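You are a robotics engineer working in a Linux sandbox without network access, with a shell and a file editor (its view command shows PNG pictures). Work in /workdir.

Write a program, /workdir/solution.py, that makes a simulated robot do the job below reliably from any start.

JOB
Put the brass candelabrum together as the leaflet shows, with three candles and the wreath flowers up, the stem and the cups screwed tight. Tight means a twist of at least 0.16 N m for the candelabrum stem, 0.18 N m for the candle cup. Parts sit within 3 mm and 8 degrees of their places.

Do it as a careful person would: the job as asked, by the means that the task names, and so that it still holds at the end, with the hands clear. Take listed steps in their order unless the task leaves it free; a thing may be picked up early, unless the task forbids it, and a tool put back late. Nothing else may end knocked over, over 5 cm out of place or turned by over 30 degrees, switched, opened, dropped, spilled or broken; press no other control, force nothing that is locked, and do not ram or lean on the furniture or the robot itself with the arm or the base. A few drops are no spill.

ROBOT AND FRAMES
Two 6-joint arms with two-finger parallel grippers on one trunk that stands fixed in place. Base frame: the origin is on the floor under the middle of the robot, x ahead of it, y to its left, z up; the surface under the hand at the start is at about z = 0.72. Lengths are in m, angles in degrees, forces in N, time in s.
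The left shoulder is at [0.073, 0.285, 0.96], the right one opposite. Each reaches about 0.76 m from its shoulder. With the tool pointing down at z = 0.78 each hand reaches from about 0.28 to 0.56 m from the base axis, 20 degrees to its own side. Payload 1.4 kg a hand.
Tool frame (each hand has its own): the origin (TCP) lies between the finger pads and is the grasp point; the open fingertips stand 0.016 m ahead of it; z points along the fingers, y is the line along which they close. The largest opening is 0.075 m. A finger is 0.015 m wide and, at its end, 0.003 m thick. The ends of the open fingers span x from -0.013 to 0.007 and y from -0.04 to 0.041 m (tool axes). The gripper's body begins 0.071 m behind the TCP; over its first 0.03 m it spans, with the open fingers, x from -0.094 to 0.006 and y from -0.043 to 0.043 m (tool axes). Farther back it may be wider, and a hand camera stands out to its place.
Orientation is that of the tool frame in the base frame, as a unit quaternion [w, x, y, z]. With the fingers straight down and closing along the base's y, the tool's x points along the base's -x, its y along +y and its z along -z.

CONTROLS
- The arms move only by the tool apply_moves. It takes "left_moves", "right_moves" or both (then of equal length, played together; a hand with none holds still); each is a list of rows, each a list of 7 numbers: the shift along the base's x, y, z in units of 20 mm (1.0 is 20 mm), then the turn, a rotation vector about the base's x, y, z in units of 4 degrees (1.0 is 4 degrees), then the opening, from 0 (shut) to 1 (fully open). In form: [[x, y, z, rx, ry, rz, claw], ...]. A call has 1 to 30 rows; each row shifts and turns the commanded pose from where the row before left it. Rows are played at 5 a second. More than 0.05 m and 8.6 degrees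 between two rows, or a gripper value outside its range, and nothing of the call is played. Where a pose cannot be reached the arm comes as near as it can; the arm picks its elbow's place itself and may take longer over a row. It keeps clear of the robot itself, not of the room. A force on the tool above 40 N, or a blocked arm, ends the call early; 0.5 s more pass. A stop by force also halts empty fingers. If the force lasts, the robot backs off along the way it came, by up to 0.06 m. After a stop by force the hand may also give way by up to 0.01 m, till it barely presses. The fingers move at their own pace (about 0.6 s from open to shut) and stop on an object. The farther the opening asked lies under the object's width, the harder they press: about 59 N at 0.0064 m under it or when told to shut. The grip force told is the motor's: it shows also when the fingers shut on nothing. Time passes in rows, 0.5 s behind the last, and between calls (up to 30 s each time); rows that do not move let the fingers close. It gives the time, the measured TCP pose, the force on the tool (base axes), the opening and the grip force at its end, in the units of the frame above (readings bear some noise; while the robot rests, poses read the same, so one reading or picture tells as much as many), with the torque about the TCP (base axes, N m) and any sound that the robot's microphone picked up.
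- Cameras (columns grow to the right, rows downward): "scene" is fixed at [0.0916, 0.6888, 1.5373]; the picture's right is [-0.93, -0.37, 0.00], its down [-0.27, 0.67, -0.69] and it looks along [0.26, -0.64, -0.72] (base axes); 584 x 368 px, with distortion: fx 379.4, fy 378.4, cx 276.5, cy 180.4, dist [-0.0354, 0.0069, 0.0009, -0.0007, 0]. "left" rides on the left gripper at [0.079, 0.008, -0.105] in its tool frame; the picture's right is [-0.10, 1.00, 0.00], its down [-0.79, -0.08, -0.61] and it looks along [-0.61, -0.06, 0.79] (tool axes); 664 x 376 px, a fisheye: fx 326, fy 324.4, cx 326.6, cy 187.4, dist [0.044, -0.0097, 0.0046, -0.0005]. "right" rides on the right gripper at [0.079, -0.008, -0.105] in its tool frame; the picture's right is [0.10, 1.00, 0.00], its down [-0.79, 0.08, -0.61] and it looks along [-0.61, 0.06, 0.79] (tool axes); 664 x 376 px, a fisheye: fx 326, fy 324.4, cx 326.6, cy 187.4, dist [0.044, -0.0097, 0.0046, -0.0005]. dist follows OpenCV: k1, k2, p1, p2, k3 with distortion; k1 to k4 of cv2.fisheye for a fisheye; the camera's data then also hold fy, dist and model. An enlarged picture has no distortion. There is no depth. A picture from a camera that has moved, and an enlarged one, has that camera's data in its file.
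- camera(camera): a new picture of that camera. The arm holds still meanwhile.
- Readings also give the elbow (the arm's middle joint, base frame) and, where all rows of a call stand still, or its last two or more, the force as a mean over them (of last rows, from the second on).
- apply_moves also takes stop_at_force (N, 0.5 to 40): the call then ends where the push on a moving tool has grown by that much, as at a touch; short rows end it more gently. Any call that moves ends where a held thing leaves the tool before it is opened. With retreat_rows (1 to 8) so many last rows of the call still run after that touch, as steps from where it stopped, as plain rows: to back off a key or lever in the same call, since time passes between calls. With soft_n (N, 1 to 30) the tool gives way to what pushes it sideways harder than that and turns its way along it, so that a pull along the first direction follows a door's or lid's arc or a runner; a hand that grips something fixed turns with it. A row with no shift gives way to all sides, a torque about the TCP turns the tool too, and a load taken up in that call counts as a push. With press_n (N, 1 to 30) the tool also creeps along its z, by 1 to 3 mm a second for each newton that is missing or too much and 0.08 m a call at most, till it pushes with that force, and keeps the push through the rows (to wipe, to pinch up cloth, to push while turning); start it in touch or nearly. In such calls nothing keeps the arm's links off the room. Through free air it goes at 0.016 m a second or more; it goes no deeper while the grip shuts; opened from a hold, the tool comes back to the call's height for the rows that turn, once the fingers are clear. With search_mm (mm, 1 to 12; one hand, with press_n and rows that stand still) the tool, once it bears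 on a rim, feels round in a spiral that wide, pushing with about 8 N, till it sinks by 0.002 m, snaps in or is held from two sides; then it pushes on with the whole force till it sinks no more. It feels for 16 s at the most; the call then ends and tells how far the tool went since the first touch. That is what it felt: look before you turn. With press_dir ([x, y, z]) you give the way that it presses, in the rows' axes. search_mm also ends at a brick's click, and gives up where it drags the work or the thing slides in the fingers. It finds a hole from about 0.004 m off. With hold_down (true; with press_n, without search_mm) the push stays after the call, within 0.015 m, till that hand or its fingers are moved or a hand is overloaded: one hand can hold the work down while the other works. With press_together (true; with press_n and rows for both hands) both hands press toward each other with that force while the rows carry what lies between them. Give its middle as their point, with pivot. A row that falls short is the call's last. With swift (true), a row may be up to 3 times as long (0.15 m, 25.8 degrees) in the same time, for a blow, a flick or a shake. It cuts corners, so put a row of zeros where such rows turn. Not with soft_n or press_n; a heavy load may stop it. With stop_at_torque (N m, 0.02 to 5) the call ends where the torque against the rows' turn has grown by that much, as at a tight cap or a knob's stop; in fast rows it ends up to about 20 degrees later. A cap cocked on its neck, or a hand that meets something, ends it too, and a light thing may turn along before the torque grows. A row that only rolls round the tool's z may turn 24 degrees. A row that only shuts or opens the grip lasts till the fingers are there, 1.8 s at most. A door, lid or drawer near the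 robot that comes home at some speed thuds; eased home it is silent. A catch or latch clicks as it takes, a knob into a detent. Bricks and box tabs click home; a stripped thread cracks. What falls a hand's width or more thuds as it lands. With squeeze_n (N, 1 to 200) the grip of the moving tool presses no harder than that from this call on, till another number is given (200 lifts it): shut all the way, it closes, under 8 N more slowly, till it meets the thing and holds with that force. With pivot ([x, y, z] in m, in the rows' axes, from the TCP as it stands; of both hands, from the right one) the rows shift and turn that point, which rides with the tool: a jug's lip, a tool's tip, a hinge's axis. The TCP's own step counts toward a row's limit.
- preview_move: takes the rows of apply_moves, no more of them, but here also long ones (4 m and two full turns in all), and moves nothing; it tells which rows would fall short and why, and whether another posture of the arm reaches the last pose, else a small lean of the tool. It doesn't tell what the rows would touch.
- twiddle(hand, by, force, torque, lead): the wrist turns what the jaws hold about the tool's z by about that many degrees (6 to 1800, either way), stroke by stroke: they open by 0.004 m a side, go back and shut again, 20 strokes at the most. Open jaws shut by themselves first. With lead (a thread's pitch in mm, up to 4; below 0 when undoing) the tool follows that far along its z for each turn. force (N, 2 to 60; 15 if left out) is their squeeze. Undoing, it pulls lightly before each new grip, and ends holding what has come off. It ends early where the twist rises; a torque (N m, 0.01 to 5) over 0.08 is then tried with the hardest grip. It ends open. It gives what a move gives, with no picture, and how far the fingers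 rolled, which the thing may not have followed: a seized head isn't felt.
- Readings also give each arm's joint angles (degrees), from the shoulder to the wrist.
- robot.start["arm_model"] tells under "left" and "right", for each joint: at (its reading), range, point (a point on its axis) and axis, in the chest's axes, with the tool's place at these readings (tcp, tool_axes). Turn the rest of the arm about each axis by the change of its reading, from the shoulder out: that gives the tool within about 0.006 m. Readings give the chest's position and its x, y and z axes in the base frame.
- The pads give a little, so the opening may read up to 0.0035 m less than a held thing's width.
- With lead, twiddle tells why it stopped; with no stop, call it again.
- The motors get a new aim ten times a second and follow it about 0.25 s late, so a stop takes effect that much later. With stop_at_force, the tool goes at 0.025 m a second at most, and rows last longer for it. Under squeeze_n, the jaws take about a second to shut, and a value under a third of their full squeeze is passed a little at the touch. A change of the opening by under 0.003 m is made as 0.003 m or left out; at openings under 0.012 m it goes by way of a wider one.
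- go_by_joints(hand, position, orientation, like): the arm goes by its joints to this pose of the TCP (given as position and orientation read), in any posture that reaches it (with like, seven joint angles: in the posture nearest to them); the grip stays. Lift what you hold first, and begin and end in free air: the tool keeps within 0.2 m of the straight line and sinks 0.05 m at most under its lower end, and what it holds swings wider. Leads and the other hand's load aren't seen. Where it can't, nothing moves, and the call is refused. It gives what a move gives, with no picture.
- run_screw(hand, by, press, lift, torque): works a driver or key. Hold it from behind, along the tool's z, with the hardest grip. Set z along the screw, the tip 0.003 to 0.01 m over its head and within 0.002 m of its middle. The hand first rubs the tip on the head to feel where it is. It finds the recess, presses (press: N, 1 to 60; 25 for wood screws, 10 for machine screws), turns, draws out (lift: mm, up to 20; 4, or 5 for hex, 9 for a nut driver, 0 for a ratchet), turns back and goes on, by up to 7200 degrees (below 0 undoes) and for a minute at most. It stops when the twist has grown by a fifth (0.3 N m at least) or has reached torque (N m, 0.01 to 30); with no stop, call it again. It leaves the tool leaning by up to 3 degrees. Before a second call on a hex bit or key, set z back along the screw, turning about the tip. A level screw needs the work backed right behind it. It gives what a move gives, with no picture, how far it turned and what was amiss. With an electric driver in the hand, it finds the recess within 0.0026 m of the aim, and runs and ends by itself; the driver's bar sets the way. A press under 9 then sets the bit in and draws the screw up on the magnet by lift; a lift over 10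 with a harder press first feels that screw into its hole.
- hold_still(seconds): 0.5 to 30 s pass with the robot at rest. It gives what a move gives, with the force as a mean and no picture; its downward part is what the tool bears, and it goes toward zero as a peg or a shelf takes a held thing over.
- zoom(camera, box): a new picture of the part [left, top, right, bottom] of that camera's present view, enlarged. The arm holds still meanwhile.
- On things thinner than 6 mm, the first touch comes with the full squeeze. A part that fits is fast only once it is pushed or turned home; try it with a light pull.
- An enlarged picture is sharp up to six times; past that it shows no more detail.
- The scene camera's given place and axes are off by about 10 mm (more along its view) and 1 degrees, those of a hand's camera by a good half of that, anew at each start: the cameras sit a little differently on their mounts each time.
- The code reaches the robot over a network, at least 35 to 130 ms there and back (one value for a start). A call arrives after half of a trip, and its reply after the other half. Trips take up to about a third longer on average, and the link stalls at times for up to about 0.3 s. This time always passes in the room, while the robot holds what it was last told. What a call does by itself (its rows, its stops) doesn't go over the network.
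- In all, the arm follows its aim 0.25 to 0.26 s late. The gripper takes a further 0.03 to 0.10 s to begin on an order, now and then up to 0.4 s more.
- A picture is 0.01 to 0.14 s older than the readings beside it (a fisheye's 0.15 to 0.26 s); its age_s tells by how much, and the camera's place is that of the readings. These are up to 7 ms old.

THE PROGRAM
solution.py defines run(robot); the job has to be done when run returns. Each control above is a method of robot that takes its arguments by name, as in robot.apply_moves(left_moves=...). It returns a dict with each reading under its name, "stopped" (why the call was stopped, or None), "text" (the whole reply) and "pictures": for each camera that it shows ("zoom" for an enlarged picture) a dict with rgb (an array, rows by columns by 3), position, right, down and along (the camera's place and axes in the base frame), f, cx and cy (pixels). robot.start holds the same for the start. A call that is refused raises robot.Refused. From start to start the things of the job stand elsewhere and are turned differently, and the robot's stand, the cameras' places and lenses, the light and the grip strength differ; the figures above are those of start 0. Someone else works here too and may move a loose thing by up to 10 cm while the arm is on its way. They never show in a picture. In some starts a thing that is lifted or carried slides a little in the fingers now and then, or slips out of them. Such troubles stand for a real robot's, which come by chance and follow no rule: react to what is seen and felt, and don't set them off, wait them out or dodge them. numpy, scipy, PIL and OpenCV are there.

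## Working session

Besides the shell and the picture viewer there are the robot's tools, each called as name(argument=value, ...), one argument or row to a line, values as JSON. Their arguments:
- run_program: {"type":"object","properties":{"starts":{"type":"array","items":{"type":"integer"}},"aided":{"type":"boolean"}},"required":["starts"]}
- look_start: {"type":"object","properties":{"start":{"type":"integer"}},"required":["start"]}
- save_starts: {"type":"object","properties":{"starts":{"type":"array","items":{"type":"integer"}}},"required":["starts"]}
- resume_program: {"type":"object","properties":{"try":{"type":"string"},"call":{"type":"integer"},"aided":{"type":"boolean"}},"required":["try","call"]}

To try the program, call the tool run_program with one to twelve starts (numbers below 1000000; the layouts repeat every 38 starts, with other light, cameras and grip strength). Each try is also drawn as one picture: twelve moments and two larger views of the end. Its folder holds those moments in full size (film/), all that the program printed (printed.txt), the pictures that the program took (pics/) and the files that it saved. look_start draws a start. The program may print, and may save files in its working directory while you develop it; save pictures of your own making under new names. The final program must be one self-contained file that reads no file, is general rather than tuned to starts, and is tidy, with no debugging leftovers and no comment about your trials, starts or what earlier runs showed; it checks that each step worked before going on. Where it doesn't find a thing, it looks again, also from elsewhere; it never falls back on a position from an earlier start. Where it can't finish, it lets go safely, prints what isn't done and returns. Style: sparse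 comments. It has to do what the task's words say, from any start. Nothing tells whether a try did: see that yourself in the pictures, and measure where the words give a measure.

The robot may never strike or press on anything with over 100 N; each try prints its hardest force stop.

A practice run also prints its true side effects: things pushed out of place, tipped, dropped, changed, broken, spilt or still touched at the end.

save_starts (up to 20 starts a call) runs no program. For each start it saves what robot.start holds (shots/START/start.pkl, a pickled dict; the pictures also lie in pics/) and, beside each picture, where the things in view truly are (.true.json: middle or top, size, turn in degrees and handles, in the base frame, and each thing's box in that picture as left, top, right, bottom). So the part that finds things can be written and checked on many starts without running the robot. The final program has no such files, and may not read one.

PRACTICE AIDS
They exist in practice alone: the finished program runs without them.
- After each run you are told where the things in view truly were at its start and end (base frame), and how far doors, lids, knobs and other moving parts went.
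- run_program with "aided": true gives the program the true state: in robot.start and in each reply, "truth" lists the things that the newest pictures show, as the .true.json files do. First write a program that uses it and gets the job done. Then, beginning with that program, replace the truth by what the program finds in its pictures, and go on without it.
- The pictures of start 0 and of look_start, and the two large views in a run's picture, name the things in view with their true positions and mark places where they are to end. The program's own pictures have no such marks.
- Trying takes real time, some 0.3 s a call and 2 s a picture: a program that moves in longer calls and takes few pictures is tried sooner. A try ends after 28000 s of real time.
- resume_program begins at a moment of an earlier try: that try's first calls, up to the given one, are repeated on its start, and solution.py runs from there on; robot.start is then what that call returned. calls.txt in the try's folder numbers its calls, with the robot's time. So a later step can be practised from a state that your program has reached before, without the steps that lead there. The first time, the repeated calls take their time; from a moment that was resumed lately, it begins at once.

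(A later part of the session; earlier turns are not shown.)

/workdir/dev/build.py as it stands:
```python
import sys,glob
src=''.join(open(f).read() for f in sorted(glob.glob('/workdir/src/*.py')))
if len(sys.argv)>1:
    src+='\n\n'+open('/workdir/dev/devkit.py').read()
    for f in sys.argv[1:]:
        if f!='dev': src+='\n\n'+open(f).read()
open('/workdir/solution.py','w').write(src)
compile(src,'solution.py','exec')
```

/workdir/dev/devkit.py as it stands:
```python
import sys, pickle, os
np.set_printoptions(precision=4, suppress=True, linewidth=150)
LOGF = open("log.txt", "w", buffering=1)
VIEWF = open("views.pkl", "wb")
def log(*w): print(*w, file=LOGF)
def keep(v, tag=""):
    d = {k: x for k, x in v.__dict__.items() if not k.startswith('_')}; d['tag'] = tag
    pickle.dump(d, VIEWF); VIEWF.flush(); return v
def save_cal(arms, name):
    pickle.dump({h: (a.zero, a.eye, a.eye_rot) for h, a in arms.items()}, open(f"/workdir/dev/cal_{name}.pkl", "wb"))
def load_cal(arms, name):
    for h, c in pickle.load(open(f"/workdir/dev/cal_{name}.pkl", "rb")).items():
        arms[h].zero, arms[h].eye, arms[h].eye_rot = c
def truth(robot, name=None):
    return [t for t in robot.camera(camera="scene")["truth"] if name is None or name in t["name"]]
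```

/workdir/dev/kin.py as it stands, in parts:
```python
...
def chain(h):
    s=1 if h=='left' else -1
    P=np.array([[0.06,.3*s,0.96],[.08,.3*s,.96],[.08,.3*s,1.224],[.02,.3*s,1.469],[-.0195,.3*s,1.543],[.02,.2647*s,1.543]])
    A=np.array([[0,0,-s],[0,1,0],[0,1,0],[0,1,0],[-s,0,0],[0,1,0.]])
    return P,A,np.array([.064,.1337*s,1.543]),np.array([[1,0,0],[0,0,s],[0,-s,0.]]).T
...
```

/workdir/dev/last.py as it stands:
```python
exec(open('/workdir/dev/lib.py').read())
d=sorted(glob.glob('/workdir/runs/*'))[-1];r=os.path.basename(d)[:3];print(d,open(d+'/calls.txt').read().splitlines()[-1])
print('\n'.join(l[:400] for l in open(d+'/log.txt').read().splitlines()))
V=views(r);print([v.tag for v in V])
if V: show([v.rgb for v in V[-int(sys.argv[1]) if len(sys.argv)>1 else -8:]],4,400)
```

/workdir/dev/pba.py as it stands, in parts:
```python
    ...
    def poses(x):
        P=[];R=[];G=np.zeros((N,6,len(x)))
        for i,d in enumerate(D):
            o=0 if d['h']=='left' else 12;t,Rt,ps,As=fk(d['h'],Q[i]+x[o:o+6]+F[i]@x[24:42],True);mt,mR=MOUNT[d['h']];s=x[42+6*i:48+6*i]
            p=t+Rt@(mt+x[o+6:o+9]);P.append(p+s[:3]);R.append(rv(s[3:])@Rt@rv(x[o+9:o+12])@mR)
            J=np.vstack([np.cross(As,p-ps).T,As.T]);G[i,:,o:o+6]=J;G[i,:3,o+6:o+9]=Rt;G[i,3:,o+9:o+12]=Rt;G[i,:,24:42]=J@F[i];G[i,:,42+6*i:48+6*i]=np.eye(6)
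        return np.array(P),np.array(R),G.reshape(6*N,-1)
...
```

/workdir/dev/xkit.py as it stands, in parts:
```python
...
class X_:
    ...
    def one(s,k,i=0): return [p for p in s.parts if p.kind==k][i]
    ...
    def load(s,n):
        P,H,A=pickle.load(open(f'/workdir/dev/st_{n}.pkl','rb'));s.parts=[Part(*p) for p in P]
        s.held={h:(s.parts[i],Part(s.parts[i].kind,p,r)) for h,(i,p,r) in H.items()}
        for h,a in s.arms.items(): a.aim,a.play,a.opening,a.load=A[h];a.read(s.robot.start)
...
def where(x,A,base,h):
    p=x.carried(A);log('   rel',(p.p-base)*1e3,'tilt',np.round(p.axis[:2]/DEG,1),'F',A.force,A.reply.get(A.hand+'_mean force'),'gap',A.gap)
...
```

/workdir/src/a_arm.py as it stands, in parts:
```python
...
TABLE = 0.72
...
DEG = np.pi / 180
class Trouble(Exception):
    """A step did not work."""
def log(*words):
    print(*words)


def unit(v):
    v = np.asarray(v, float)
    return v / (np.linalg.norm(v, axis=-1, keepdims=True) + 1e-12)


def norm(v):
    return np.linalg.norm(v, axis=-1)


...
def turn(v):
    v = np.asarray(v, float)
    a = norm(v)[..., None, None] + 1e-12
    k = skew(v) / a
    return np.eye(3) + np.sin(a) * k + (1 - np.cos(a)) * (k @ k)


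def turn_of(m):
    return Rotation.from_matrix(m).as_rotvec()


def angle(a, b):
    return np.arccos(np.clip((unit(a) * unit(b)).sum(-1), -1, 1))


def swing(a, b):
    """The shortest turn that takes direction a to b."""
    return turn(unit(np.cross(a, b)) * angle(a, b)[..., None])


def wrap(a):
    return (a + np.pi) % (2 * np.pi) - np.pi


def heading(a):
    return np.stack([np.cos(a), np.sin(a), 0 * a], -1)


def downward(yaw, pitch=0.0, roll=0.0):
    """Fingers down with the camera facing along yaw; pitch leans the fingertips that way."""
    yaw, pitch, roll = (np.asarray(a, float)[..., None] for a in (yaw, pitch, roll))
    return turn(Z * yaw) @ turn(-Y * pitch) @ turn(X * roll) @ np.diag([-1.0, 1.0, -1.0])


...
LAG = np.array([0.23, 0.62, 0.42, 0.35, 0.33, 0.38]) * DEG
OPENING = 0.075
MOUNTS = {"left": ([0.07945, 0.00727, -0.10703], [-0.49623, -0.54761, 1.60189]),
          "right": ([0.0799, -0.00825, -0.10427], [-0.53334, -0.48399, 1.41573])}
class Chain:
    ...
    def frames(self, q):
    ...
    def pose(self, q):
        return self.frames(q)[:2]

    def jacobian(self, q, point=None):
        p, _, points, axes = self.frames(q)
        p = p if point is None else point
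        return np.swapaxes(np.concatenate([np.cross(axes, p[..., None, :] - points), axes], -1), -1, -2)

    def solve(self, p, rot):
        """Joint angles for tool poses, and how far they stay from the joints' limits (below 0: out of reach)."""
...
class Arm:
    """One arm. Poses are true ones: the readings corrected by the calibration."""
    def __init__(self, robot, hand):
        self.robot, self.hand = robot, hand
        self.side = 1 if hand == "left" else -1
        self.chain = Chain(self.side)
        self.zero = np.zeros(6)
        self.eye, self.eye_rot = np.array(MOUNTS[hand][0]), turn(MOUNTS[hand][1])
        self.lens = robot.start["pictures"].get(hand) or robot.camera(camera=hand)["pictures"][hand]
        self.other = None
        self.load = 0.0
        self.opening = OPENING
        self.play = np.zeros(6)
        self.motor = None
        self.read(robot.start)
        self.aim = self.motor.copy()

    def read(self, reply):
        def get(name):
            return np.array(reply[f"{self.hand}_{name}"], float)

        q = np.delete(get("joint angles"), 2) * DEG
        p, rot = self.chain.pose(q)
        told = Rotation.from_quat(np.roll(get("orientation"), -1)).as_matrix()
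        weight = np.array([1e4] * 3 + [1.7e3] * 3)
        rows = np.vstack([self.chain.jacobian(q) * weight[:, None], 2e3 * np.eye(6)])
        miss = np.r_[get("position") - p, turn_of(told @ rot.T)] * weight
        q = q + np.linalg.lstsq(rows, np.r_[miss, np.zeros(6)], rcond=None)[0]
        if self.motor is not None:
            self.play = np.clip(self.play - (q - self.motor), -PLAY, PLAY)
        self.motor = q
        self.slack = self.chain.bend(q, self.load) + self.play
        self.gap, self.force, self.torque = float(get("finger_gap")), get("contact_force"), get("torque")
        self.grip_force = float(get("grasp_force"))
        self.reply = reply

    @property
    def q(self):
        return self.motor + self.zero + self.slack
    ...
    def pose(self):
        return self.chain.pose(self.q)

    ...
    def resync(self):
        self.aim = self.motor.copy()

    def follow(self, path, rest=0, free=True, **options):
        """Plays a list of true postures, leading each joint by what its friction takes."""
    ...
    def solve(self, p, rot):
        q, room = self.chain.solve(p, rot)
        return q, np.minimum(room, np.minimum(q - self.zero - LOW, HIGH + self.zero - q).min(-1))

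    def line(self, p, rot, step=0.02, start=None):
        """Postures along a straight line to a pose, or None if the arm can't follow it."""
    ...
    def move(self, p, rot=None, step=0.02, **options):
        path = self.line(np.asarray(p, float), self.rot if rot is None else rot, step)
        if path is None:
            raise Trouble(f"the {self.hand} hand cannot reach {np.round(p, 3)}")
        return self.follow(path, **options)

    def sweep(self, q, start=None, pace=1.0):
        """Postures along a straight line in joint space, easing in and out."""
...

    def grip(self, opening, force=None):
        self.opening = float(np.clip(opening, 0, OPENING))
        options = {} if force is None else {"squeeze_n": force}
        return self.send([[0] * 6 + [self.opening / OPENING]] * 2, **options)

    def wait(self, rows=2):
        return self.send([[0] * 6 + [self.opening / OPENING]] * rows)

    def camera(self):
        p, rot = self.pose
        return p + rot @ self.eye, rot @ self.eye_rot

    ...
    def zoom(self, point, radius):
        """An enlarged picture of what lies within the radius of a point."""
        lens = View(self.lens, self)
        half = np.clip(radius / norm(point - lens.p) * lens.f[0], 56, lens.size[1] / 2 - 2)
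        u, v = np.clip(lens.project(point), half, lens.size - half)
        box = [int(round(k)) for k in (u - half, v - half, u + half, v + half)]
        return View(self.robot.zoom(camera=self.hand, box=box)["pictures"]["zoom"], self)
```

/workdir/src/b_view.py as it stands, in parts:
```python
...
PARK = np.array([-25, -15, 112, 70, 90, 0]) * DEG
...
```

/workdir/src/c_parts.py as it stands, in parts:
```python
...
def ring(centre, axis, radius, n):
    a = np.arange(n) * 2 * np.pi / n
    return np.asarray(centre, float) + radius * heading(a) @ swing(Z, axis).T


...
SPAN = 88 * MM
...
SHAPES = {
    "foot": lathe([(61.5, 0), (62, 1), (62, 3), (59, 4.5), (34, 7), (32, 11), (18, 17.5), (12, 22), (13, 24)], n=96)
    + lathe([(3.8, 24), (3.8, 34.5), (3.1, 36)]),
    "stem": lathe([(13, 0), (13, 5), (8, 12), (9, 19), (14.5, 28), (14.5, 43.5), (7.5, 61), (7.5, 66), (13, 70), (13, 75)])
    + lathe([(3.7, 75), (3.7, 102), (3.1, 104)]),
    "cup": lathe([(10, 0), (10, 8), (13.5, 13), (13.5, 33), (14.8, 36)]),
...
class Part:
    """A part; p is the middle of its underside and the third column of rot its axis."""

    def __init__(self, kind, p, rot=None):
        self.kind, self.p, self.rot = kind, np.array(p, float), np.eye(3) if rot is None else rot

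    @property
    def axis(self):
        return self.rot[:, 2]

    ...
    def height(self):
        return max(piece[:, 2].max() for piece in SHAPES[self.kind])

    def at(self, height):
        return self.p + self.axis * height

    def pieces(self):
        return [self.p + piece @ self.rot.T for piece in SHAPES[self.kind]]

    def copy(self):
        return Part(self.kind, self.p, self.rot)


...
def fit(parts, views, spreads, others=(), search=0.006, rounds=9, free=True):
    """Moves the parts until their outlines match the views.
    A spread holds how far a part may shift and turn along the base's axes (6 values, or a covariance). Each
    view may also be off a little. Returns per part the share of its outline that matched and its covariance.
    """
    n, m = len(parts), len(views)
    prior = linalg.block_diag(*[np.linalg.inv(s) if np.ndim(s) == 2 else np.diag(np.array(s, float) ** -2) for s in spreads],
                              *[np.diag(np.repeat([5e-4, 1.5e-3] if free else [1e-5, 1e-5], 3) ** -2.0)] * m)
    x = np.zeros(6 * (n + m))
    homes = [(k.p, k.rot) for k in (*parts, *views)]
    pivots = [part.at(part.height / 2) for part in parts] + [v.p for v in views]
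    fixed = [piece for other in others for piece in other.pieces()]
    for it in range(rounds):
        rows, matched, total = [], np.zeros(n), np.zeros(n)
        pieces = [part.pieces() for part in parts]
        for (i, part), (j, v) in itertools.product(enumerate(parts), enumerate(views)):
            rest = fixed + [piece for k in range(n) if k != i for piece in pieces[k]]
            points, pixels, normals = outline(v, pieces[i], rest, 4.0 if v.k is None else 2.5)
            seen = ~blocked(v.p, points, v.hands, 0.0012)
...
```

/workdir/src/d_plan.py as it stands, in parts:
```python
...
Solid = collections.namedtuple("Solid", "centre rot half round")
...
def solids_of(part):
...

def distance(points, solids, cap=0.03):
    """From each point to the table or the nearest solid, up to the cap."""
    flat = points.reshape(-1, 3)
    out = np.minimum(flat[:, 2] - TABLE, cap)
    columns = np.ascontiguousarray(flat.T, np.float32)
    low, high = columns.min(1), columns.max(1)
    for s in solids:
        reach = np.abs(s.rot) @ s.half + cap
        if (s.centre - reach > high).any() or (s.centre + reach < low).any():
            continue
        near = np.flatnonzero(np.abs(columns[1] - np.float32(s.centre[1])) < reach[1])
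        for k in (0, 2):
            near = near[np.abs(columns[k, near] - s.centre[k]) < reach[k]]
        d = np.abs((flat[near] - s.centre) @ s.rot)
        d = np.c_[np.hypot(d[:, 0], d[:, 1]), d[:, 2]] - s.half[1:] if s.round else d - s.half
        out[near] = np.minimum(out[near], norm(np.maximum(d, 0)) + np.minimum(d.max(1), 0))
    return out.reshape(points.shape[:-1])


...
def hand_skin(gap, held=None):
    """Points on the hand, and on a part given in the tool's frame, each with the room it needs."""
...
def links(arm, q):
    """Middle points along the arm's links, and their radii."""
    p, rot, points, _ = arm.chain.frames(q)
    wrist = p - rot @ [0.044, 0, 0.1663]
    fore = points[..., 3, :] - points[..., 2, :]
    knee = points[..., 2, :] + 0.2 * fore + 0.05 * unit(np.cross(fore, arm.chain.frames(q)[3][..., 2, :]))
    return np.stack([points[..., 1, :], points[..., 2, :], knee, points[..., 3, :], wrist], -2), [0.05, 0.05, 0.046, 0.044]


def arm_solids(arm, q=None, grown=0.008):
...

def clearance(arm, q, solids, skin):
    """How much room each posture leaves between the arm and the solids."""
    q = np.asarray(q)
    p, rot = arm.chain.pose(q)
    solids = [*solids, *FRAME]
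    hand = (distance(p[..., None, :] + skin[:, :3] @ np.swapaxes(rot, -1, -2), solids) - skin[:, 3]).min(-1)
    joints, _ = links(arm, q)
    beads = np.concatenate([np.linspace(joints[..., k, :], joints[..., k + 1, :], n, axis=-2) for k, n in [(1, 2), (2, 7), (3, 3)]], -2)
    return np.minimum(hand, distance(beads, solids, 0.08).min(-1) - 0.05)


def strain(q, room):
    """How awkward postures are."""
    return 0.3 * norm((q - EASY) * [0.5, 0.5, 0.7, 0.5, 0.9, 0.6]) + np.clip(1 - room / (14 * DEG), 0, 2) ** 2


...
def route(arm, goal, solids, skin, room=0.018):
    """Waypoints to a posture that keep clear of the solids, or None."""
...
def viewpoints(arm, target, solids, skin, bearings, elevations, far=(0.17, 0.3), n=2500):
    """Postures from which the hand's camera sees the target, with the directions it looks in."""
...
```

```bash
cd /workdir
python3 - <<'E'
s=open('src/c_parts.py').read()
s=s.replace('''    def __init__(self, kind, p, rot=None):
        self.kind, self.p, self.rot = kind, np.array(p, float), np.eye(3) if rot is None else rot
''','''    def __init__(self, kind, p, rot=np.eye(3), shape=None):
        self.kind, self.p, self.rot, self.shape = kind, np.array(p, float), rot, shape or SHAPES[kind]
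''')
s=s.replace("return max(piece[:, 2].max() for piece in SHAPES[self.kind])","return self.shape[-1][:, 2].max() if self.kind != \"cross\" else 0.02")
s=s.replace('''        return [self.p + piece @ self.rot.T for piece in SHAPES[self.kind]]

    def copy(self):
        return Part(self.kind, self.p, self.rot)
''','''        return [self.p + piece @ self.rot.T for piece in self.shape]

    @property
    def middle(self):
        return self.at(self.height / 2)

    def copy(self):
        return Part(self.kind, self.p, self.rot, self.shape)

    def within(self, p, rot):
        """The part as seen from a frame."""
        return Part(self.kind, (self.p - p) @ rot, rot.T @ self.rot)

    def place(self, local, p, rot):
        self.p, self.rot = p + rot @ local.p, rot @ local.rot
''')
s=s.replace("pivots = [part.at(part.height / 2) for part in parts]","pivots = [part.middle for part in parts]")
open('src/c_parts.py','w').write(s)

s=open('src/a_arm.py').read()
s=s.replace('''        self.load = 0.0
''','''        self.part = self.hold = None
        self.load = 0.0
''',1)
s=s.replace('''        self.reply = reply
''','''        self.reply = reply
        if self.part:
            self.part.place(self.hold, *self.pose)
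''')
s=s.replace('''    def grip(self, opening, force=None):''','''    def nudge(self, point, shift, weight=(1, 1, 0.25)):
        """Shifts a point of the tool by a few millimetres with as few joints as will do, for each lands a little off."""
        jac = self.chain.jacobian(self.q, point) * np.r_[weight, 0.05, 0.05, 0.02][:, None]
        want = np.r_[shift * weight, 0, 0, 0]
        choices = []
        for used in itertools.product([0, 1], repeat=6):
            step = np.linalg.lstsq(jac * used, want, rcond=None)[0]
            choices.append((norm(jac @ step - want) ** 2 + ((jac * used * SCATTER) ** 2).sum(), list(step)))
        step = np.array(min(choices)[1])
        if step.any():
            self.follow([self.q + step], rest=1, free=False)
        return step.any()

    def grip(self, opening, force=None):''')
s=s.replace("OPENING = 0.075\n","SCATTER = 0.14 * DEG\nOPENING = 0.075\n")
open('src/a_arm.py','w').write(s)

s=open('src/d_plan.py').read()
s+='''

def in_sight(eyes, points, solids):
    """The share of the points that each eye sees past the solids."""
    toward = eyes[:, None] - points
    beads = points[:, None] + toward[:, :, None] * np.linspace(0.05, 0.9, 24)[:, None] ** 1.3
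    return (distance(beads + Z * 1e-3, solids, 0.004).min(-1) > 0.001).mean(1)


def rate(arm, p, rot, solids, skin, extra=0.0, rise=0.04, most=240):
    """The cost of each tool pose that is to be reached from above: infinite where it can't be."""
    q, room = arm.solve(p, rot)
    above, room_above = arm.solve(p + Z * rise, rot)
    room = np.minimum(room, room_above)
    first = np.where(room > 2 * DEG, strain(q, room) + extra, np.inf)
    order = np.argsort(first)[:np.isfinite(first).sum()]
    cost = np.full(len(q), np.inf)
    for start in range(0, len(order), most):
        k = order[start:start + most]
        free = clearance(arm, q[k], solids, skin)
        k = k[free > -0.001]
        if len(k):
            free = np.minimum(clearance(arm, q[k], solids, skin, table=False), clearance(arm, above[k], solids, skin) + 0.004)
            cost[k] = np.where(free > -0.001, first[k] + 0.7 * np.clip(1 - free / 0.007, 0, 2) ** 2, np.inf)
        if np.isfinite(cost).sum() > most / 6:
            break
    return cost
'''
s=s.replace('''def distance(points, solids, cap=0.03):
    """From each point to the table or the nearest solid, up to the cap."""
    flat = points.reshape(-1, 3)
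    out = np.minimum(flat[:, 2] - TABLE, cap)
''','''def distance(points, solids, cap=0.03):
    """From each point to the nearest solid, up to the cap."""
    flat = points.reshape(-1, 3)
    out = np.full(len(flat), cap)
''')
s=s.replace('''def clearance(arm, q, solids, skin):
    """How much room each posture leaves between the arm and the solids."""''','''def clearance(arm, q, solids, skin, table=True):
    """How much room each posture leaves between the arm and the solids; the fingertips may ignore the table."""''')
s=s.replace('''    hand = (distance(p[..., None, :] + skin[:, :3] @ np.swapaxes(rot, -1, -2), solids) - skin[:, 3]).min(-1)
''','''    points = p[..., None, :] + skin[:, :3] @ np.swapaxes(rot, -1, -2)
    above = points[..., 2] - TABLE + (0 if table else skin[:, 3] < 0.0025)
    hand = (np.minimum(distance(points, solids), above) - skin[:, 3]).min(-1)
''')
s=s.replace("    return np.minimum(hand, distance(beads, solids, 0.08).min(-1) - 0.05)","    return np.minimum(hand, np.minimum(distance(beads, solids, 0.08), beads[..., 2] - TABLE).min(-1) - 0.05)")
s=s.replace("    return (distance(beads + Z * 1e-3, solids","    return (distance(beads, solids")
s=s.replace('''    p, rot, points, _ = arm.chain.frames(q)''','''    p, rot, points, axes = arm.chain.frames(q)''').replace("arm.chain.frames(q)[3][..., 2, :]","axes[..., 2, :]")
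open('src/d_plan.py','w').write(s)
E
cat > src/f_hands.py <<'E'


# ---------------------------------------------------------------- handling

Grip = collections.namedtuple("Grip", "height width force mass")
GRIPS = {
    "foot": Grip(0.0395, 0.008, 60, 0.85), "stem": Grip(0.036, 0.029, 60, 0.25), "wreath": Grip(0.012, 0.026, 6, 0.02),
    "cross": Grip(0.013, 0.026, 60, 0.2), "pan": Grip(0.012, 0.053, 20, 0.04), "cup": Grip(0.021, 0.027, 40, 0.06),
    "candle": Grip(0.08, 0.022, 18, 0.04),
}
WREATH_WALL = 0.046
YAWS = np.arange(-180, 180, 10) * DEG
Plan = collections.namedtuple("Plan", "cost arm hold goal")


class Lost(Trouble):
    """A part is not where it was thought to be."""


def lying(yaw):
    along = heading(np.asarray(yaw, float))
    return np.stack([Z + 0 * along, np.cross(along, Z), along], -1)


def opening_for(kind):
    return GRIPS[kind].width + (0.012 if kind == "wreath" else 0.02)


def grasps(part):
    """Tool poses that grip a part across its axis, and what speaks against each."""
    frame = part.rot
    if part.kind != "cross" and part.axis[2] < 0.98:
        frame = np.c_[unit(Z - part.axis * part.axis[2]), unit(np.cross(part.axis, Z)), part.axis]
    flat = abs(part.axis[2]) < 0.5
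    spins = np.array([0, np.pi]) if part.kind == "cross" else YAWS
    spin, tilt = (a.ravel() for a in np.meshgrid(spins, np.arange(-150, 151, 5 if flat or part.kind == "cross" else 10) * DEG))
    rot = frame @ downward(spin, tilt)
    keep = (rot[:, 2, 2] < -np.cos(61 * DEG)) & (np.abs(rot[:, 2, 1]) < np.sin(24 * DEG))
    rot, tilt = rot[keep], tilt[keep]
    p = np.tile(part.at(GRIPS[part.kind].height), (len(rot), 1))
    if part.kind == "wreath":
        p, rot, tilt = np.vstack([p + s * WREATH_WALL * rot[:, :, 1] for s in (1, -1)]), np.vstack([rot, rot]), np.r_[tilt, tilt]
    tips = hand_skin(opening_for(part.kind))
    lift = np.maximum(TABLE + 0.0005 - p[:, 2] - (rot[:, 2] @ tips[tips[:, 2] > 0, :3].T).min(1), 0)
    against = 2.5 * np.abs(rot[:, 2, 1]) + 30 * lift + (0 if flat else 0.3 * np.abs(tilt))
    return p + np.outer(lift, Z), rot, np.where(lift < 0.009, against, np.inf)


def tool_for(hold, p, rot):
    """The tool poses that bring a held part to the given poses."""
    tool = rot @ hold.rot.T
    return p - tool @ hold.p, tool


class Hands:
    """Both arms, with what is known of the things around them."""

    def __init__(self, robot):
        self.arms = left, right = Arm(robot, "left"), Arm(robot, "right")
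        left.other, right.other = right, left
        self.parts, self.fixtures = [], []

    def solids(self, arm, skip=(), other=None):
        parts = [solid for part in self.parts if part not in (*skip, arm.part) for solid in solids_of(part)]
        return self.fixtures + parts + arm_solids(arm.other, other)

    def travel(self, arm, goal, rest=1):
        if np.abs(goal - arm.q).max() < 2 * DEG:
            return
        stops = route(arm, goal, self.solids(arm), hand_skin(arm.gap, arm.hold))
        if stops is None:
            raise Trouble(f"the {arm.hand} arm finds no clear way")
        pace = 0.6 if arm.load > 0.5 else 1.0
        path = np.vstack([arm.sweep(b, a, pace) for a, b in zip([arm.q, *stops], stops)])
        stopped = arm.follow(path, rest=rest)
        if stopped:
            raise Trouble(f"the {arm.hand} arm was stopped: {stopped}")

    def park(self, arm):
        self.travel(arm, PARK, rest=0)

    def watch(self, arm, points, bearings=(-np.pi, np.pi), elevations=(35 * DEG, 75 * DEG), skip=(), prefer=None, far=(0.17, 0.32)):
        """Brings a hand's camera to where it sees the points; returns the direction it looks in, or None."""
        q, along, cost = viewpoints(arm, points.mean(0), self.solids(arm), hand_skin(arm.gap, arm.hold), bearings, elevations, far)
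        if not len(q):
            return None
        p, rot = arm.chain.pose(q)
        cost = cost + 3 * (1 - in_sight(p + rot @ arm.eye, points, self.solids(arm, skip))) + 0.05 * norm(q - arm.q)
        for k in np.argsort(cost + (prefer(along) if prefer else 0))[:3]:
            if route(arm, q[k], self.solids(arm), hand_skin(arm.gap, arm.hold)) is not None:
                self.travel(arm, q[k], rest=2)
                return along[k]
        return None

    def plan(self, part, p, rot, extra=0.0, arms=None, rise=0.04):
        """The cheapest way to grip a part and bring it to one of the given poses, or None."""
        plans = []
        for arm in arms or self.arms:
            tool_p, tool_rot, against = grasps(part)
            skin = hand_skin(opening_for(part.kind))
            cost = rate(arm, tool_p, tool_rot, self.solids(arm, other=PARK), skin, against)
            holds = {}
            for k in np.argsort(cost)[:np.isfinite(cost).sum()]:
                hold = part.within(tool_p[k], tool_rot[k])
                holds.setdefault((*np.round(hold.axis * 30), round(hold.p[1] / 0.04)), (cost[k], hold))
            if not holds:
                continue
            holds = list(holds.values())
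            tools = [tool_for(hold, p, rot) for _, hold in holds]
            before = np.concatenate([np.broadcast_to(c + extra, len(p)) for c, _ in holds])
            cost = rate(arm, *(np.concatenate(a) for a in zip(*tools)), self.solids(arm, [part], PARK), skin, before, rise)
            k, j = divmod(cost.argmin(), len(p))
            if np.isfinite(cost.min()):
                plans.append(Plan(cost.min(), arm, holds[k][1], Part(part.kind, p[j], rot[j])))
        return min(plans, key=lambda plan: plan.cost, default=None)

    def pick(self, arm, part, hold):
        grip = GRIPS[part.kind]
        self.park(arm.other)
        arm.grip(opening_for(part.kind))
        p, rot = tool_for(hold, part.p, part.rot)
        top = max(piece[:, 2].max() for piece in part.pieces())
        for rise in (np.clip(top + 0.026 - p[2], 0.04, 0.07), 0.04):
            q, room = arm.solve(p + Z * rise, rot)
            if room > DEG and clearance(arm, q, self.solids(arm), hand_skin(arm.gap)) > 0.002:
                break
        self.travel(arm, q, rest=2)
        before = part.copy()
        self.refine(part, [arm.zoom(part.middle, SIZES[part.kind] + 0.015)])
        if norm(part.middle - before.middle) > 0.006 or angle(part.axis, before.axis) > 10 * DEG:
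            return False
        p, rot = tool_for(hold, part.p, part.rot)
        if arm.move(p, rot, step=0.012, rest=1, free=False):
            raise Trouble(f"the hand met something on its way to the {part.kind}")
        if norm(arm.p - p) > 0.0025:
            arm.move(p, rot, rest=1, free=False)
        log("pick", part.kind, arm.hand, (arm.p - p) * 1e3, "tilt", np.round(angle(hold.axis, -Z) / DEG), hold.p)
        if norm(arm.p - p) < 0.006:
            arm.grip(0, grip.force)
            arm.wait(3)
        log("  gap", arm.gap, arm.grip_force)
        if abs(arm.gap - grip.width) < (0.012 if part.kind == "wreath" else 0.004):
            seen = part.within(*arm.pose)
            spin = swing(seen.axis, seen.axis * [1, 0, 1])
            centre = seen.at(grip.height) * [1, 0, 1] + Y * hold.at(grip.height)[1]
            arm.part, arm.hold = part, Part(part.kind, centre - spin @ seen.axis * grip.height, spin @ seen.rot)
            arm.load = grip.mass
        else:
            arm.grip(opening_for(part.kind))
        arm.move(p + Z * (0.04 + 0.015 * arm.load), rot, step=0.01, rest=1)
        if not self.holds(arm):
            raise Lost(f"the {part.kind} did not come along")
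        return True

    def holds(self, arm):
        if arm.part and arm.gap < GRIPS[arm.part.kind].width * 0.5:
            arm.part, arm.hold, arm.load = None, None, 0.0
        return arm.part is not None

    def bring(self, arm, goal, rise):
        """Carries the held part to above its goal."""
        q, room = arm.solve(*tool_for(arm.hold, goal.p + Z * rise, goal.rot))
        if room < 0:
            raise Trouble(f"the {arm.hand} arm can't bring the {goal.kind} to its place")
        self.travel(arm, q)
        if not self.holds(arm):
            raise Lost(f"the {goal.kind} slipped out on the way")

    def let_go(self, arm):
        part, arm.part, arm.hold, arm.load = arm.part, None, None, 0.0
        arm.resync() if False else None
        arm.grip(max(opening_for(part.kind), arm.gap + 0.008))
        self.withdraw(arm)

    def withdraw(self, arm):
        """Takes the open hand away from what is between its fingers."""
        p, rot = arm.pose
        ways = []
        for way in (Z, unit(Z - rot[:, 2]), -rot[:, 2]):
            for far in (0.045, 0.025):
                path = arm.line(p + way * far, rot, 0.012)
                if path is not None:
                    free = np.minimum(clearance(arm, path, self.solids(arm), hand_skin(arm.gap)), 0.012)
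                    ways.append((-free.mean() - 0.1 * far, len(ways), path))
        if ways:
            arm.follow(min(ways)[2])

    def set_down(self, arm, goal):
        self.bring(arm, goal, 0.035)
        arm.move(*tool_for(arm.hold, goal.p + Z * 0.006, goal.rot), step=0.01)
        arm.move(*tool_for(arm.hold, goal.p - Z * (0.002 + 0.012 * arm.load), goal.rot), step=0.004, rest=1, free=False)
        part = arm.part
        part.p[2] = goal.p[2]
        self.let_go(arm)
        part.rot = swing(part.axis, part.axis * [1, 1, 0] if abs(goal.axis[2]) < 0.5 else Z) @ part.rot

    def refine(self, part, views):
        """Corrects the pose of a part that is at rest."""
        trial = part.copy()
        near = [other for other in self.parts if other is not part and norm(other.p - part.p) < 0.2]
        yaw = 0.3 if part.kind == "cross" or part.axis[2] < 0.98 else 1e-3
        (score, _), = fit([trial], views, [[0.01, 0.01, 4e-4, 0.004, 0.004, yaw]], near)
        log("  refine", part.kind, round(score, 2), (trial.middle - part.middle) * 1e3)
        if score < 0.4:
            raise Lost(f"the {part.kind} is not where it was")
        part.p, part.rot = trial.p, trial.rot


SIZES = {"foot": 0.062, "stem": 0.055, "wreath": 0.06, "cross": 0.1, "pan": 0.028, "cup": 0.024, "candle": 0.056}
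E
cat > src/g_job.py <<'E'


# ---------------------------------------------------------------- the job

PITCH = 0.00125
CROSS_HEIGHT = 0.099
STUD_FEET = {0: 0.02, 1: -0.004, -1: -0.004}
ON_STUD = {"pan": 0.0, "cup": 0.002, "candle": 0.014}
SLIDE = {"stem": 0.008, "wreath": 0.006, "cross": 0.029, "pan": 0.009, "cup": 0.004, "candle": 0.022}
THREAD = {"stem": 0.004, "cup": 0.004}
KNOBS = {"stem": (0.076, 0.026), "cup": (0.034, 0.0296)}


class Job(Hands):
    def __init__(self, robot):
        super().__init__(robot)
        self.foot = None
        self.mounted = {}

    def seat(self, kind, stud=0):
        """Where a part belongs, in the frame of the foot, whose x runs along the cross arm."""
        if kind in ON_STUD:
            return X * SPAN * stud + Z * (CROSS_HEIGHT + STUD_FEET[stud] + ON_STUD[kind])
        return Z * {"stem": 0.024, "wreath": 0.006, "cross": CROSS_HEIGHT}[kind]

    def place_of(self, kind, stud=0):
        return self.foot.p + self.foot.rot @ self.seat(kind, stud)

    def line_up(self):
        for (kind, stud), part in self.mounted.items():
            part.p, part.rot = self.place_of(kind, stud), self.foot.rot

    def built(self):
        """The brass that has been put together, as one part."""
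        shape = [piece + self.seat(*key) for key in self.mounted if key[0] != "wreath" for piece in SHAPES[key[0]]]
        return Part("foot", self.foot.p, self.foot.rot, SHAPES["foot"] + shape)

    def measure(self, views, part, spread):
        """Finds a part and the candelabrum in the same pictures."""
        built, seen = self.built(), part.copy()
        others = [other for other in self.parts if other not in (part, self.foot, *self.mounted.values()) or other.kind == "wreath" and other is not part]
        yaw = 0.08 if ("cross", 0) in self.mounted else 1e-3
        (score, _), (base, _) = fit([seen, built], views, [spread, [0.004, 0.004, 0.001, 0.005, 0.005, yaw]], others)
        log("  measure", part.kind, round(score, 2), round(base, 2), (seen.middle - part.middle) * 1e3, np.round(turn_of(seen.rot @ part.rot.T) / DEG, 1),
            "base", (built.p - self.foot.p) * 1e3, np.round(turn_of(built.rot @ self.foot.rot.T) / DEG, 1))
        if base < 0.35:
            raise Lost("the candelabrum is not where it was")
        self.foot.p, self.foot.rot = built.p, built.rot
        self.line_up()
        return seen, score

    def second_view(self, arm, target, radius):
        """Sets the other hand's camera to look across the jaws at a point."""
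        points = np.vstack([ring(target + Z * h, Z, 0.016, 4) for h in (-0.012, 0.004)])
        jaws = arm.rot[:, 1]
        skip = [arm.part, self.foot, *self.mounted.values()]
        self.watch(arm.other, points, elevations=(8 * DEG, 45 * DEG), skip=skip, prefer=lambda along: 2.5 * (1 - np.abs(along @ jaws)))

    def aim_held(self, arm, p, axis=Z):
        part = arm.part
        return tool_for(arm.hold, p, swing(part.axis, axis) @ part.rot)

    def insert(self, arm, kind, stud):
        """Lowers the held part onto its stud or into its cup."""
        part = arm.part
        depth = SLIDE[kind] + (0.003 if kind == "pan" and stud else 0)

        def mouth():
            return self.place_of(kind, stud) + Z * (depth + THREAD.get(kind, 0))

        arm.move(*self.aim_held(arm, mouth() + Z * 0.008), step=0.01, rest=1)
        self.second_view(arm, mouth(), 0)
        for attempt in range(9):
            if attempt % 3 == 0:
                views = [keep(hand.zoom(mouth() + Z * part.height / 4, max(SIZES[kind], 0.045) + 0.005), "insert") for hand in self.arms]
                seen, score = self.measure(views, part, [0.004] * 3 + [0.08] * 3)
                if score > 0.35:
                    arm.hold = seen.within(*arm.pose)
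                    part.place(arm.hold, *arm.pose)
            arm.move(*self.aim_held(arm, mouth() + Z * 0.004), step=0.004, rest=1)
            for _ in range(4):
                miss = mouth() + Z * 0.004 - part.p
                if norm(miss[:2]) < 0.0007 or not arm.nudge(part.p, miss):
                    break
            log("  hover", (part.p - mouth()) * 1e3)
            arm.move(*self.aim_held(arm, mouth() - Z * min(depth + 0.002, 0.006)), step=0.003, rest=1, free=False)
            log("  first", (part.p - mouth()) * 1e3, arm.force)
            if part.p[2] < mouth()[2] - 0.002:
                arm.move(*self.aim_held(arm, mouth() - Z * (depth + 0.004)), step=0.004, rest=2, free=False)
                log("  down", (part.p - mouth()) * 1e3, arm.force, depth)
                return
            arm.move(*self.aim_held(arm, mouth() + Z * 0.008), step=0.005, rest=1)
        raise Trouble(f"the {kind} does not go on")

    def goals(self, kind, stud):
        rot = turn(np.outer(YAWS, Z))
        return np.tile(self.place_of(kind, stud) + Z * THREAD.get(kind, 0), (len(rot), 1)), rot

    def spots(self, part, radius):
        """Free places on the table, with how free each is."""
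        grid = self.cloth
        room = distance(grid + Z * 0.006, self.fixtures + [s for other in self.parts if other is not part for s in solids_of(other)], radius + 0.04)
        return grid[room > radius], room[room > radius] - radius

    def restage(self, part, p, rot):
        """A plan to lay a part down where it can be gripped so as to bring it to one of the poses."""
        rng = np.random.default_rng(2)
        spots, free = self.spots(part, SIZES[part.kind] + 0.008)
        flat = part.axis[2] < 0.5
        sample_part = Part(part.kind, Z * (TABLE + (part.shape[0][:, :2].max() if False else REST[part.kind] if flat else 0)), lying(0) if flat else np.eye(3))
        tool_p, tool_rot, against = grasps(sample_part)
        found = []
        for arm in self.arms:
            skin, solids = hand_skin(opening_for(part.kind)), self.solids(arm, [part], PARK)
            usable = [k for k in np.flatnonzero(np.isfinite(against) & (np.abs(tool_rot[:, 2, 1]) < 0.01)) if flat or abs(tool_rot[k, 1, 1] - 1) < 1e-3]
            holds = [sample_part.within(tool_p[k], tool_rot[k]) for k in usable]
            after = np.array([rate(arm, *tool_for(hold, p, rot), solids, skin).min() for hold in holds]) + against[usable]
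            for k in np.flatnonzero(np.isfinite(after)):
                pick, yaw = rng.integers(len(spots), size=500), rng.uniform(-np.pi, np.pi, 500)
                rots = turn(np.outer(yaw, Z)) @ sample_part.rot
                places = spots[pick] + (sample_part.p[2] - TABLE) * Z - flat * rots[:, :, 2] * part.height / 2
                extra = after[k] + 0.5 * np.clip(1 - free[pick] / 0.03, 0, 1) ** 2
                cost = rate(arm, *tool_for(holds[k], places, rots), solids, skin + [0, 0, 0, 0.003] * (skin[:, 3:] > 0.0025), extra, most=60)
                found += [(cost[j], places[j], rots[j]) for j in np.flatnonzero(np.isfinite(cost))]
        if not found:
            return None
        cost, places, rots = (np.array(a) for a in zip(*sorted(found, key=lambda f: f[0])[:300]))
        if flat:
            part.rot = lying(np.arctan2(part.axis[1], part.axis[0]))
        return self.plan(part, places, rots, 1.5 * cost)

    def fetch(self, kind, stud):
        """Picks up a loose part of a kind; returns the arm and the pose it is to be brought to."""
        for _ in range(5):
            p, rot = self.goals(kind, stud)
            loose = [part for part in self.parts if part.kind == kind and part not in self.mounted.values()]
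            plans = [(self.plan(part, p, rot, self.extra(kind), rise=0.03), part) for part in loose]
            plans = [pair for pair in plans if pair[0]]
            if plans:
                plan, part = min(plans, key=lambda pair: pair[0].cost)
                log("plan", kind, stud, round(plan.cost, 2), plan.arm.hand)
                if self.pick(plan.arm, part, plan.hold):
                    return plan.arm, plan.goal
                continue
            for part in loose:
                plan = self.restage(part, p, rot)
                if plan:
                    log("restage", kind, round(plan.cost, 2), plan.arm.hand, plan.goal.p, plan.goal.axis)
                    if self.pick(plan.arm, part, plan.hold):
                        self.set_down(plan.arm, plan.goal)
                    break
            else:
                raise Trouble(f"neither hand can bring a {kind} to its place")
        raise Trouble(f"the {kind} could not be picked up")

    def extra(self, kind):
        if kind != "cross":
            return 0.0
        ends = [self.place_of("cup") + s * SPAN * heading(YAWS) for s in (1, -1)]
        return sum(np.minimum(*(self.screwing_cost(arm, end) for arm in self.arms)) for end in ends)

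    def screwing_cost(self, arm, p):
        """How ill places suit an arm for turning a part from above."""
        rot = downward(YAWS)
        p = (p + Z * 0.035)[:, None] + 0 * rot[:, 0]
        q, room = arm.solve(p, np.broadcast_to(rot, p.shape + (3,)))
        good = (room > 5 * DEG) & (p[..., 0] - 0.125 * np.maximum(np.cos(YAWS), 0.8 * -np.cos(YAWS)) > 0.13)
        return np.clip(3 - good.sum(1) / 6, 0, 3) ** 2 + 3 * norm(p[:, 0, :2] - arm.chain.points[0, :2] - 0) * 0 + 0.5 * (arm.side > 0)

    def screw(self, kind, stud):
        part = self.mounted[kind, stud]
        height, width = KNOBS[kind]
        gap = width + 0.014
        choices = []
        for arm in self.arms:
            p = np.tile(self.place_of(kind, stud) + Z * height, (72, 1))
            yaws = arm.side * -arm.chain.solve(p[0], downward(0))[0][0] + np.arange(-180, 180, 5) * DEG
            ok = np.isfinite(rate(arm, p, downward(yaws), self.solids(arm, [part], PARK), hand_skin(gap) + [0, 0, 0, 0.003], rise=0.035))
            runs, count = ndimage.label(ok)
            for k in range(1, count + 1):
                span = yaws[runs == k]
                trim = max(np.ptp(span) - 190 * DEG, 0) / 2
                choices.append((np.ptp(span), arm.side, arm, span[-1] - trim, span[0] + trim))
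        if not choices or max(choices)[0] < 40 * DEG:
            raise Trouble(f"neither hand can turn the {kind}")
        _, _, arm, first, last = max(choices)
        log("screw", kind, arm.hand, first / DEG, last / DEG)
        self.park(arm.other)
        arm.grip(gap)
        self.travel(arm, arm.solve(self.place_of(kind, stud) + Z * (height + 0.035), downward(first))[0], rest=2)
        turned = 0.0

        def roll(start, end, step, press=0.0, **options):
            yaws = np.linspace(start, end, int(abs(end - start) / step) + 2)[1:]
            lift = THREAD[kind] - np.minimum(turned / (2 * np.pi) * PITCH, THREAD[kind]) - press
            path, _ = arm.solve(np.tile(self.place_of(kind, stud) + Z * (height + lift), (len(yaws), 1)), downward(yaws))
            stopped = arm.follow(path, **options)
            return stopped, end + wrap(np.arctan2(-arm.rot[1, 0], -arm.rot[0, 0]) - end - np.pi / 2 * np.sign(start - end)) + np.pi / 2 * np.sign(start - end)

        arm.move(self.place_of(kind, stud) + Z * (height + THREAD[kind]), downward(first), step=0.012, rest=1)
        while turned < 6 * 2 * np.pi:
            arm.grip(0, 20)
            arm.wait(2)
            stopped, yaw = roll(first, last, 7 * DEG, free=False, stop_at_torque=0.1)
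            turned += first - yaw
            log("  stroke", bool(stopped), round(turned / DEG), arm.gap, arm.torque, arm.force, (arm.p - self.place_of(kind, stud) - Z * height) * 1e3)
            if stopped:
                if yaw - last < 38 * DEG:
                    arm.grip(gap)
                    _, yaw = roll(yaw, min(first, last + 70 * DEG), 7 * DEG)
                arm.grip(0, 50)
                press = 0.005 if stud else 0.02
                roll(yaw, yaw - DEG, 0.3 * DEG, press, free=False)
                start = yaw
                stopped, yaw = roll(start - DEG, start - 36 * DEG, 1.25 * DEG, press, free=False, stop_at_torque=0.33)
                turned += start - yaw
                log("  tighten", stopped, round((start - yaw) / DEG), arm.gap, arm.torque, arm.force)
                if stopped:
                    break
                roll(yaw, yaw, DEG, free=False)
            arm.grip(gap)
            roll(yaw, first, 7 * DEG)
        arm.grip(gap)
        self.withdraw(arm)

    def install(self, kind, stud=0):
        arm, goal = self.fetch(kind, stud)
        part = arm.part
        self.bring(arm, goal, 0.02 + SLIDE[kind] + (0.125 if kind == "wreath" else 0))
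        self.insert(arm, kind, stud)
        if kind == "cross":
            self.foot.rot = swing(part.axis, self.foot.axis) @ part.rot
        self.mounted[kind, stud] = part
        self.let_go(arm)
        self.line_up()
        part.p = part.p + Z * THREAD.get(kind, 0)
        keep(arm.other.zoom(part.middle, SIZES[kind] + 0.02), "placed")
        if kind in THREAD:
            self.screw(kind, stud)
        self.line_up()


REST = {"stem": 0.0145, "cup": 0.0142, "candle": 0.011}
STEPS = [("stem", 0), ("wreath", 0), ("cross", 0)] + [(kind, stud) for kind in ON_STUD for stud in (1, -1, 0)]
E
cat > dev/jkit.py <<'E'
def dump(job,n):
    pickle.dump(dict(parts=[(p.kind,p.p,p.rot) for p in job.parts],mounted={k:job.parts.index(p) for k,p in job.mounted.items()},foot=job.parts.index(job.foot),fixtures=[tuple(s) for s in job.fixtures],cloth=job.cloth,
      arms=[(a.aim,a.play,a.opening,a.zero,a.eye,a.eye_rot) for a in job.arms]),open(f'state_{n}.pkl','wb'))
def restore(job,robot,path):
    d=pickle.load(open(path,'rb'));job.parts=[Part(*p) for p in d['parts']];job.mounted={k:job.parts[i] for k,i in d['mounted'].items()};job.foot=job.parts[d['foot']]
    job.fixtures=[Solid(*s) for s in d['fixtures']];job.cloth=d['cloth']
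    for a,s in zip(job.arms,d['arms']): a.aim,a.play,a.opening,a.zero,a.eye,a.eye_rot=s;a.read(robot.start)
class Counted:
    def __init__(s,robot,n=0): s.r,s.n,s.start,s.Refused=robot,n,robot.start,robot.Refused
    def __getattr__(s,k):
        def f(**a):
            r=getattr(s.r,k)(**a);s.n+=1;return r
        return f
def tell(job,names):
    seen={}
    for c in('left','right'):
        for t in job.arms[0].robot.camera(camera=c).get('truth',[]):
            if any(n in t['name'] for n in names) and norm(np.array(t['centre'][:2])-job.foot.p[:2])<.12: seen[t['name'],tuple(t['centre'])]=t
    for t in seen.values(): log('   TRUE',t['name'],t['centre'],'yaw',t['yaw'],'tilt',t['tilt'],t['foot_top_z'])
E
cat > dev/e10.py <<'E'
def run(robot):
    robot=Counted(robot,20);x=X_(robot.r);x.load('foot');robot.n+=2
    job=Job(robot);job.parts=x.parts;job.fixtures=x.fixed;job.foot=x.one('foot');job.foot.p[2]=.7195;job.foot.rot=np.eye(3)
    for a,b in zip(job.arms,(x.L,x.R)): a.aim,a.play,a.opening,a.zero,a.eye,a.eye_rot=b.aim,b.play,b.opening,b.zero,b.eye,b.eye_rot
    job.cloth=np.array([[a,b,TABLE] for a in np.arange(.22,.53,.01) for b in np.arange(-.44,.44,.01)])
    for i,(kind,stud) in enumerate(STEPS[:4]):
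        job.install(kind,stud);tell(job,[kind,'foot']);dump(job,i);log('== done',i,kind,stud,'call',robot.n)
E
python3 dev/build.py dev/xkit.py dev/jkit.py dev/e10.py
```

```text
(no output)
```

resume_program(
  try="013_start1",
  call=20,
  aided=true,
)

```text
start 1: the program crashed; ended at 32 s after 4 calls; force stops 0; side effects: none; picture: runs/027_start1/film.png
truly, at the start (base frame, m): candelabrum foot middle [0.232, 0.021, 0.738], turned 5.0 degrees; box wreath middle [0.407, 0.115, 0.73], turned -168.0 degrees; cross arm middle [0.447, 0.319, 0.771], turned -17.0 degrees; drip pan middle [0.406, -0.298, 0.726], turned -157.0 degrees; table candle middle [0.498, -0.189, 0.783], turned -82.0 degrees; drip pan middle [0.236, -0.103, 0.726], turned 114.0 degrees; table candle middle [0.508, -0.263, 0.783], turned -82.0 degrees; drip pan middle [0.241, -0.301, 0.726], turned -116.0 degrees; table candle middle [0.519, -0.337, 0.783], turned -82.0 degrees; candelabrum stem middle [0.278, 0.26, 0.734], turned 150.0 degrees; candle cup middle [0.226, -0.218, 0.734], turned -113.0 degrees; candle cup middle [0.232, -0.409, 0.734], turned 61.0 degrees; candle cup middle [0.456, -0.412, 0.734], turned -166.0 degrees; drip pan board middle [0.31, -0.295, 0.731], turned -90.0 degrees; candle block middle [0.508, -0.263, 0.733], turned -82.0 degrees; rattle leaflet middle [0.671, -0.26, 0.853], turned 90.0 degrees
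truly, at the end (base frame, m): candelabrum foot middle [0.327, -0.018, 0.738], turned 4.0 degrees; box wreath middle [0.407, 0.115, 0.73], turned -168.0 degrees; cross arm middle [0.447, 0.319, 0.771], turned -17.0 degrees; drip pan middle [0.406, -0.298, 0.726], turned -157.0 degrees; table candle middle [0.498, -0.189, 0.783], turned -82.0 degrees; drip pan middle [0.236, -0.103, 0.726], turned 114.0 degrees; table candle middle [0.508, -0.263, 0.783], turned -82.0 degrees; drip pan middle [0.241, -0.301, 0.726], turned -116.0 degrees; table candle middle [0.519, -0.337, 0.783], turned -82.0 degrees; candelabrum stem middle [0.278, 0.26, 0.734], turned 150.0 degrees; candle cup middle [0.226, -0.218, 0.734], turned -113.0 degrees; candle cup middle [0.232, -0.409, 0.734], turned 61.0 degrees; candle cup middle [0.456, -0.412, 0.734], turned -166.0 degrees; drip pan board middle [0.31, -0.295, 0.731], turned -90.0 degrees; candle block middle [0.508, -0.263, 0.733], turned -82.0 degrees; fork middle [0.145, -0.651, 0.766], turned 0.0 degrees
Traceback (most recent call last):
  File "solution.py", line 1565, in run
    job.install(kind,stud);tell(job,[kind,'foot']);dump(job,i);log('== done',i,kind,stud,'call',robot.n)
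    ~~~~~~~~~~~^^^^^^^^^^^
  File "solution.py", line 1362, in install
    arm, goal = self.fetch(kind, stud)
                ~~~~~~~~~~^^^^^^^^^^^^
  File "solution.py", line 1272, in fetch
    plans = [(self.plan(part, p, rot, self.extra(kind), rise=0.03), part) for part in loose]
              ~~~~~~~~~^^^^^^^^^^^^^^^^^^^^^^^^^^^^^^^^^^^^^^^^^^^
  File "solution.py", line 1027, in plan
    cost = rate(arm, tool_p, tool_rot, self.solids(arm, other=PARK), skin, against)
  File "solution.py", line 1456, in rate
    q,room=arm.solve(p,rot);q2,room2=arm.solve(p+Z*lift,rot);room=np.minimum(room,room2)
           ^^^^^^^^^
AttributeError: 'numpy.ndarray' object has no attribute 'solve'
```

```bash
cd /workdir && python3 dev/last.py 12
```

```text
/workdir/runs/027_start1 24 32.4 s camera

[]
```

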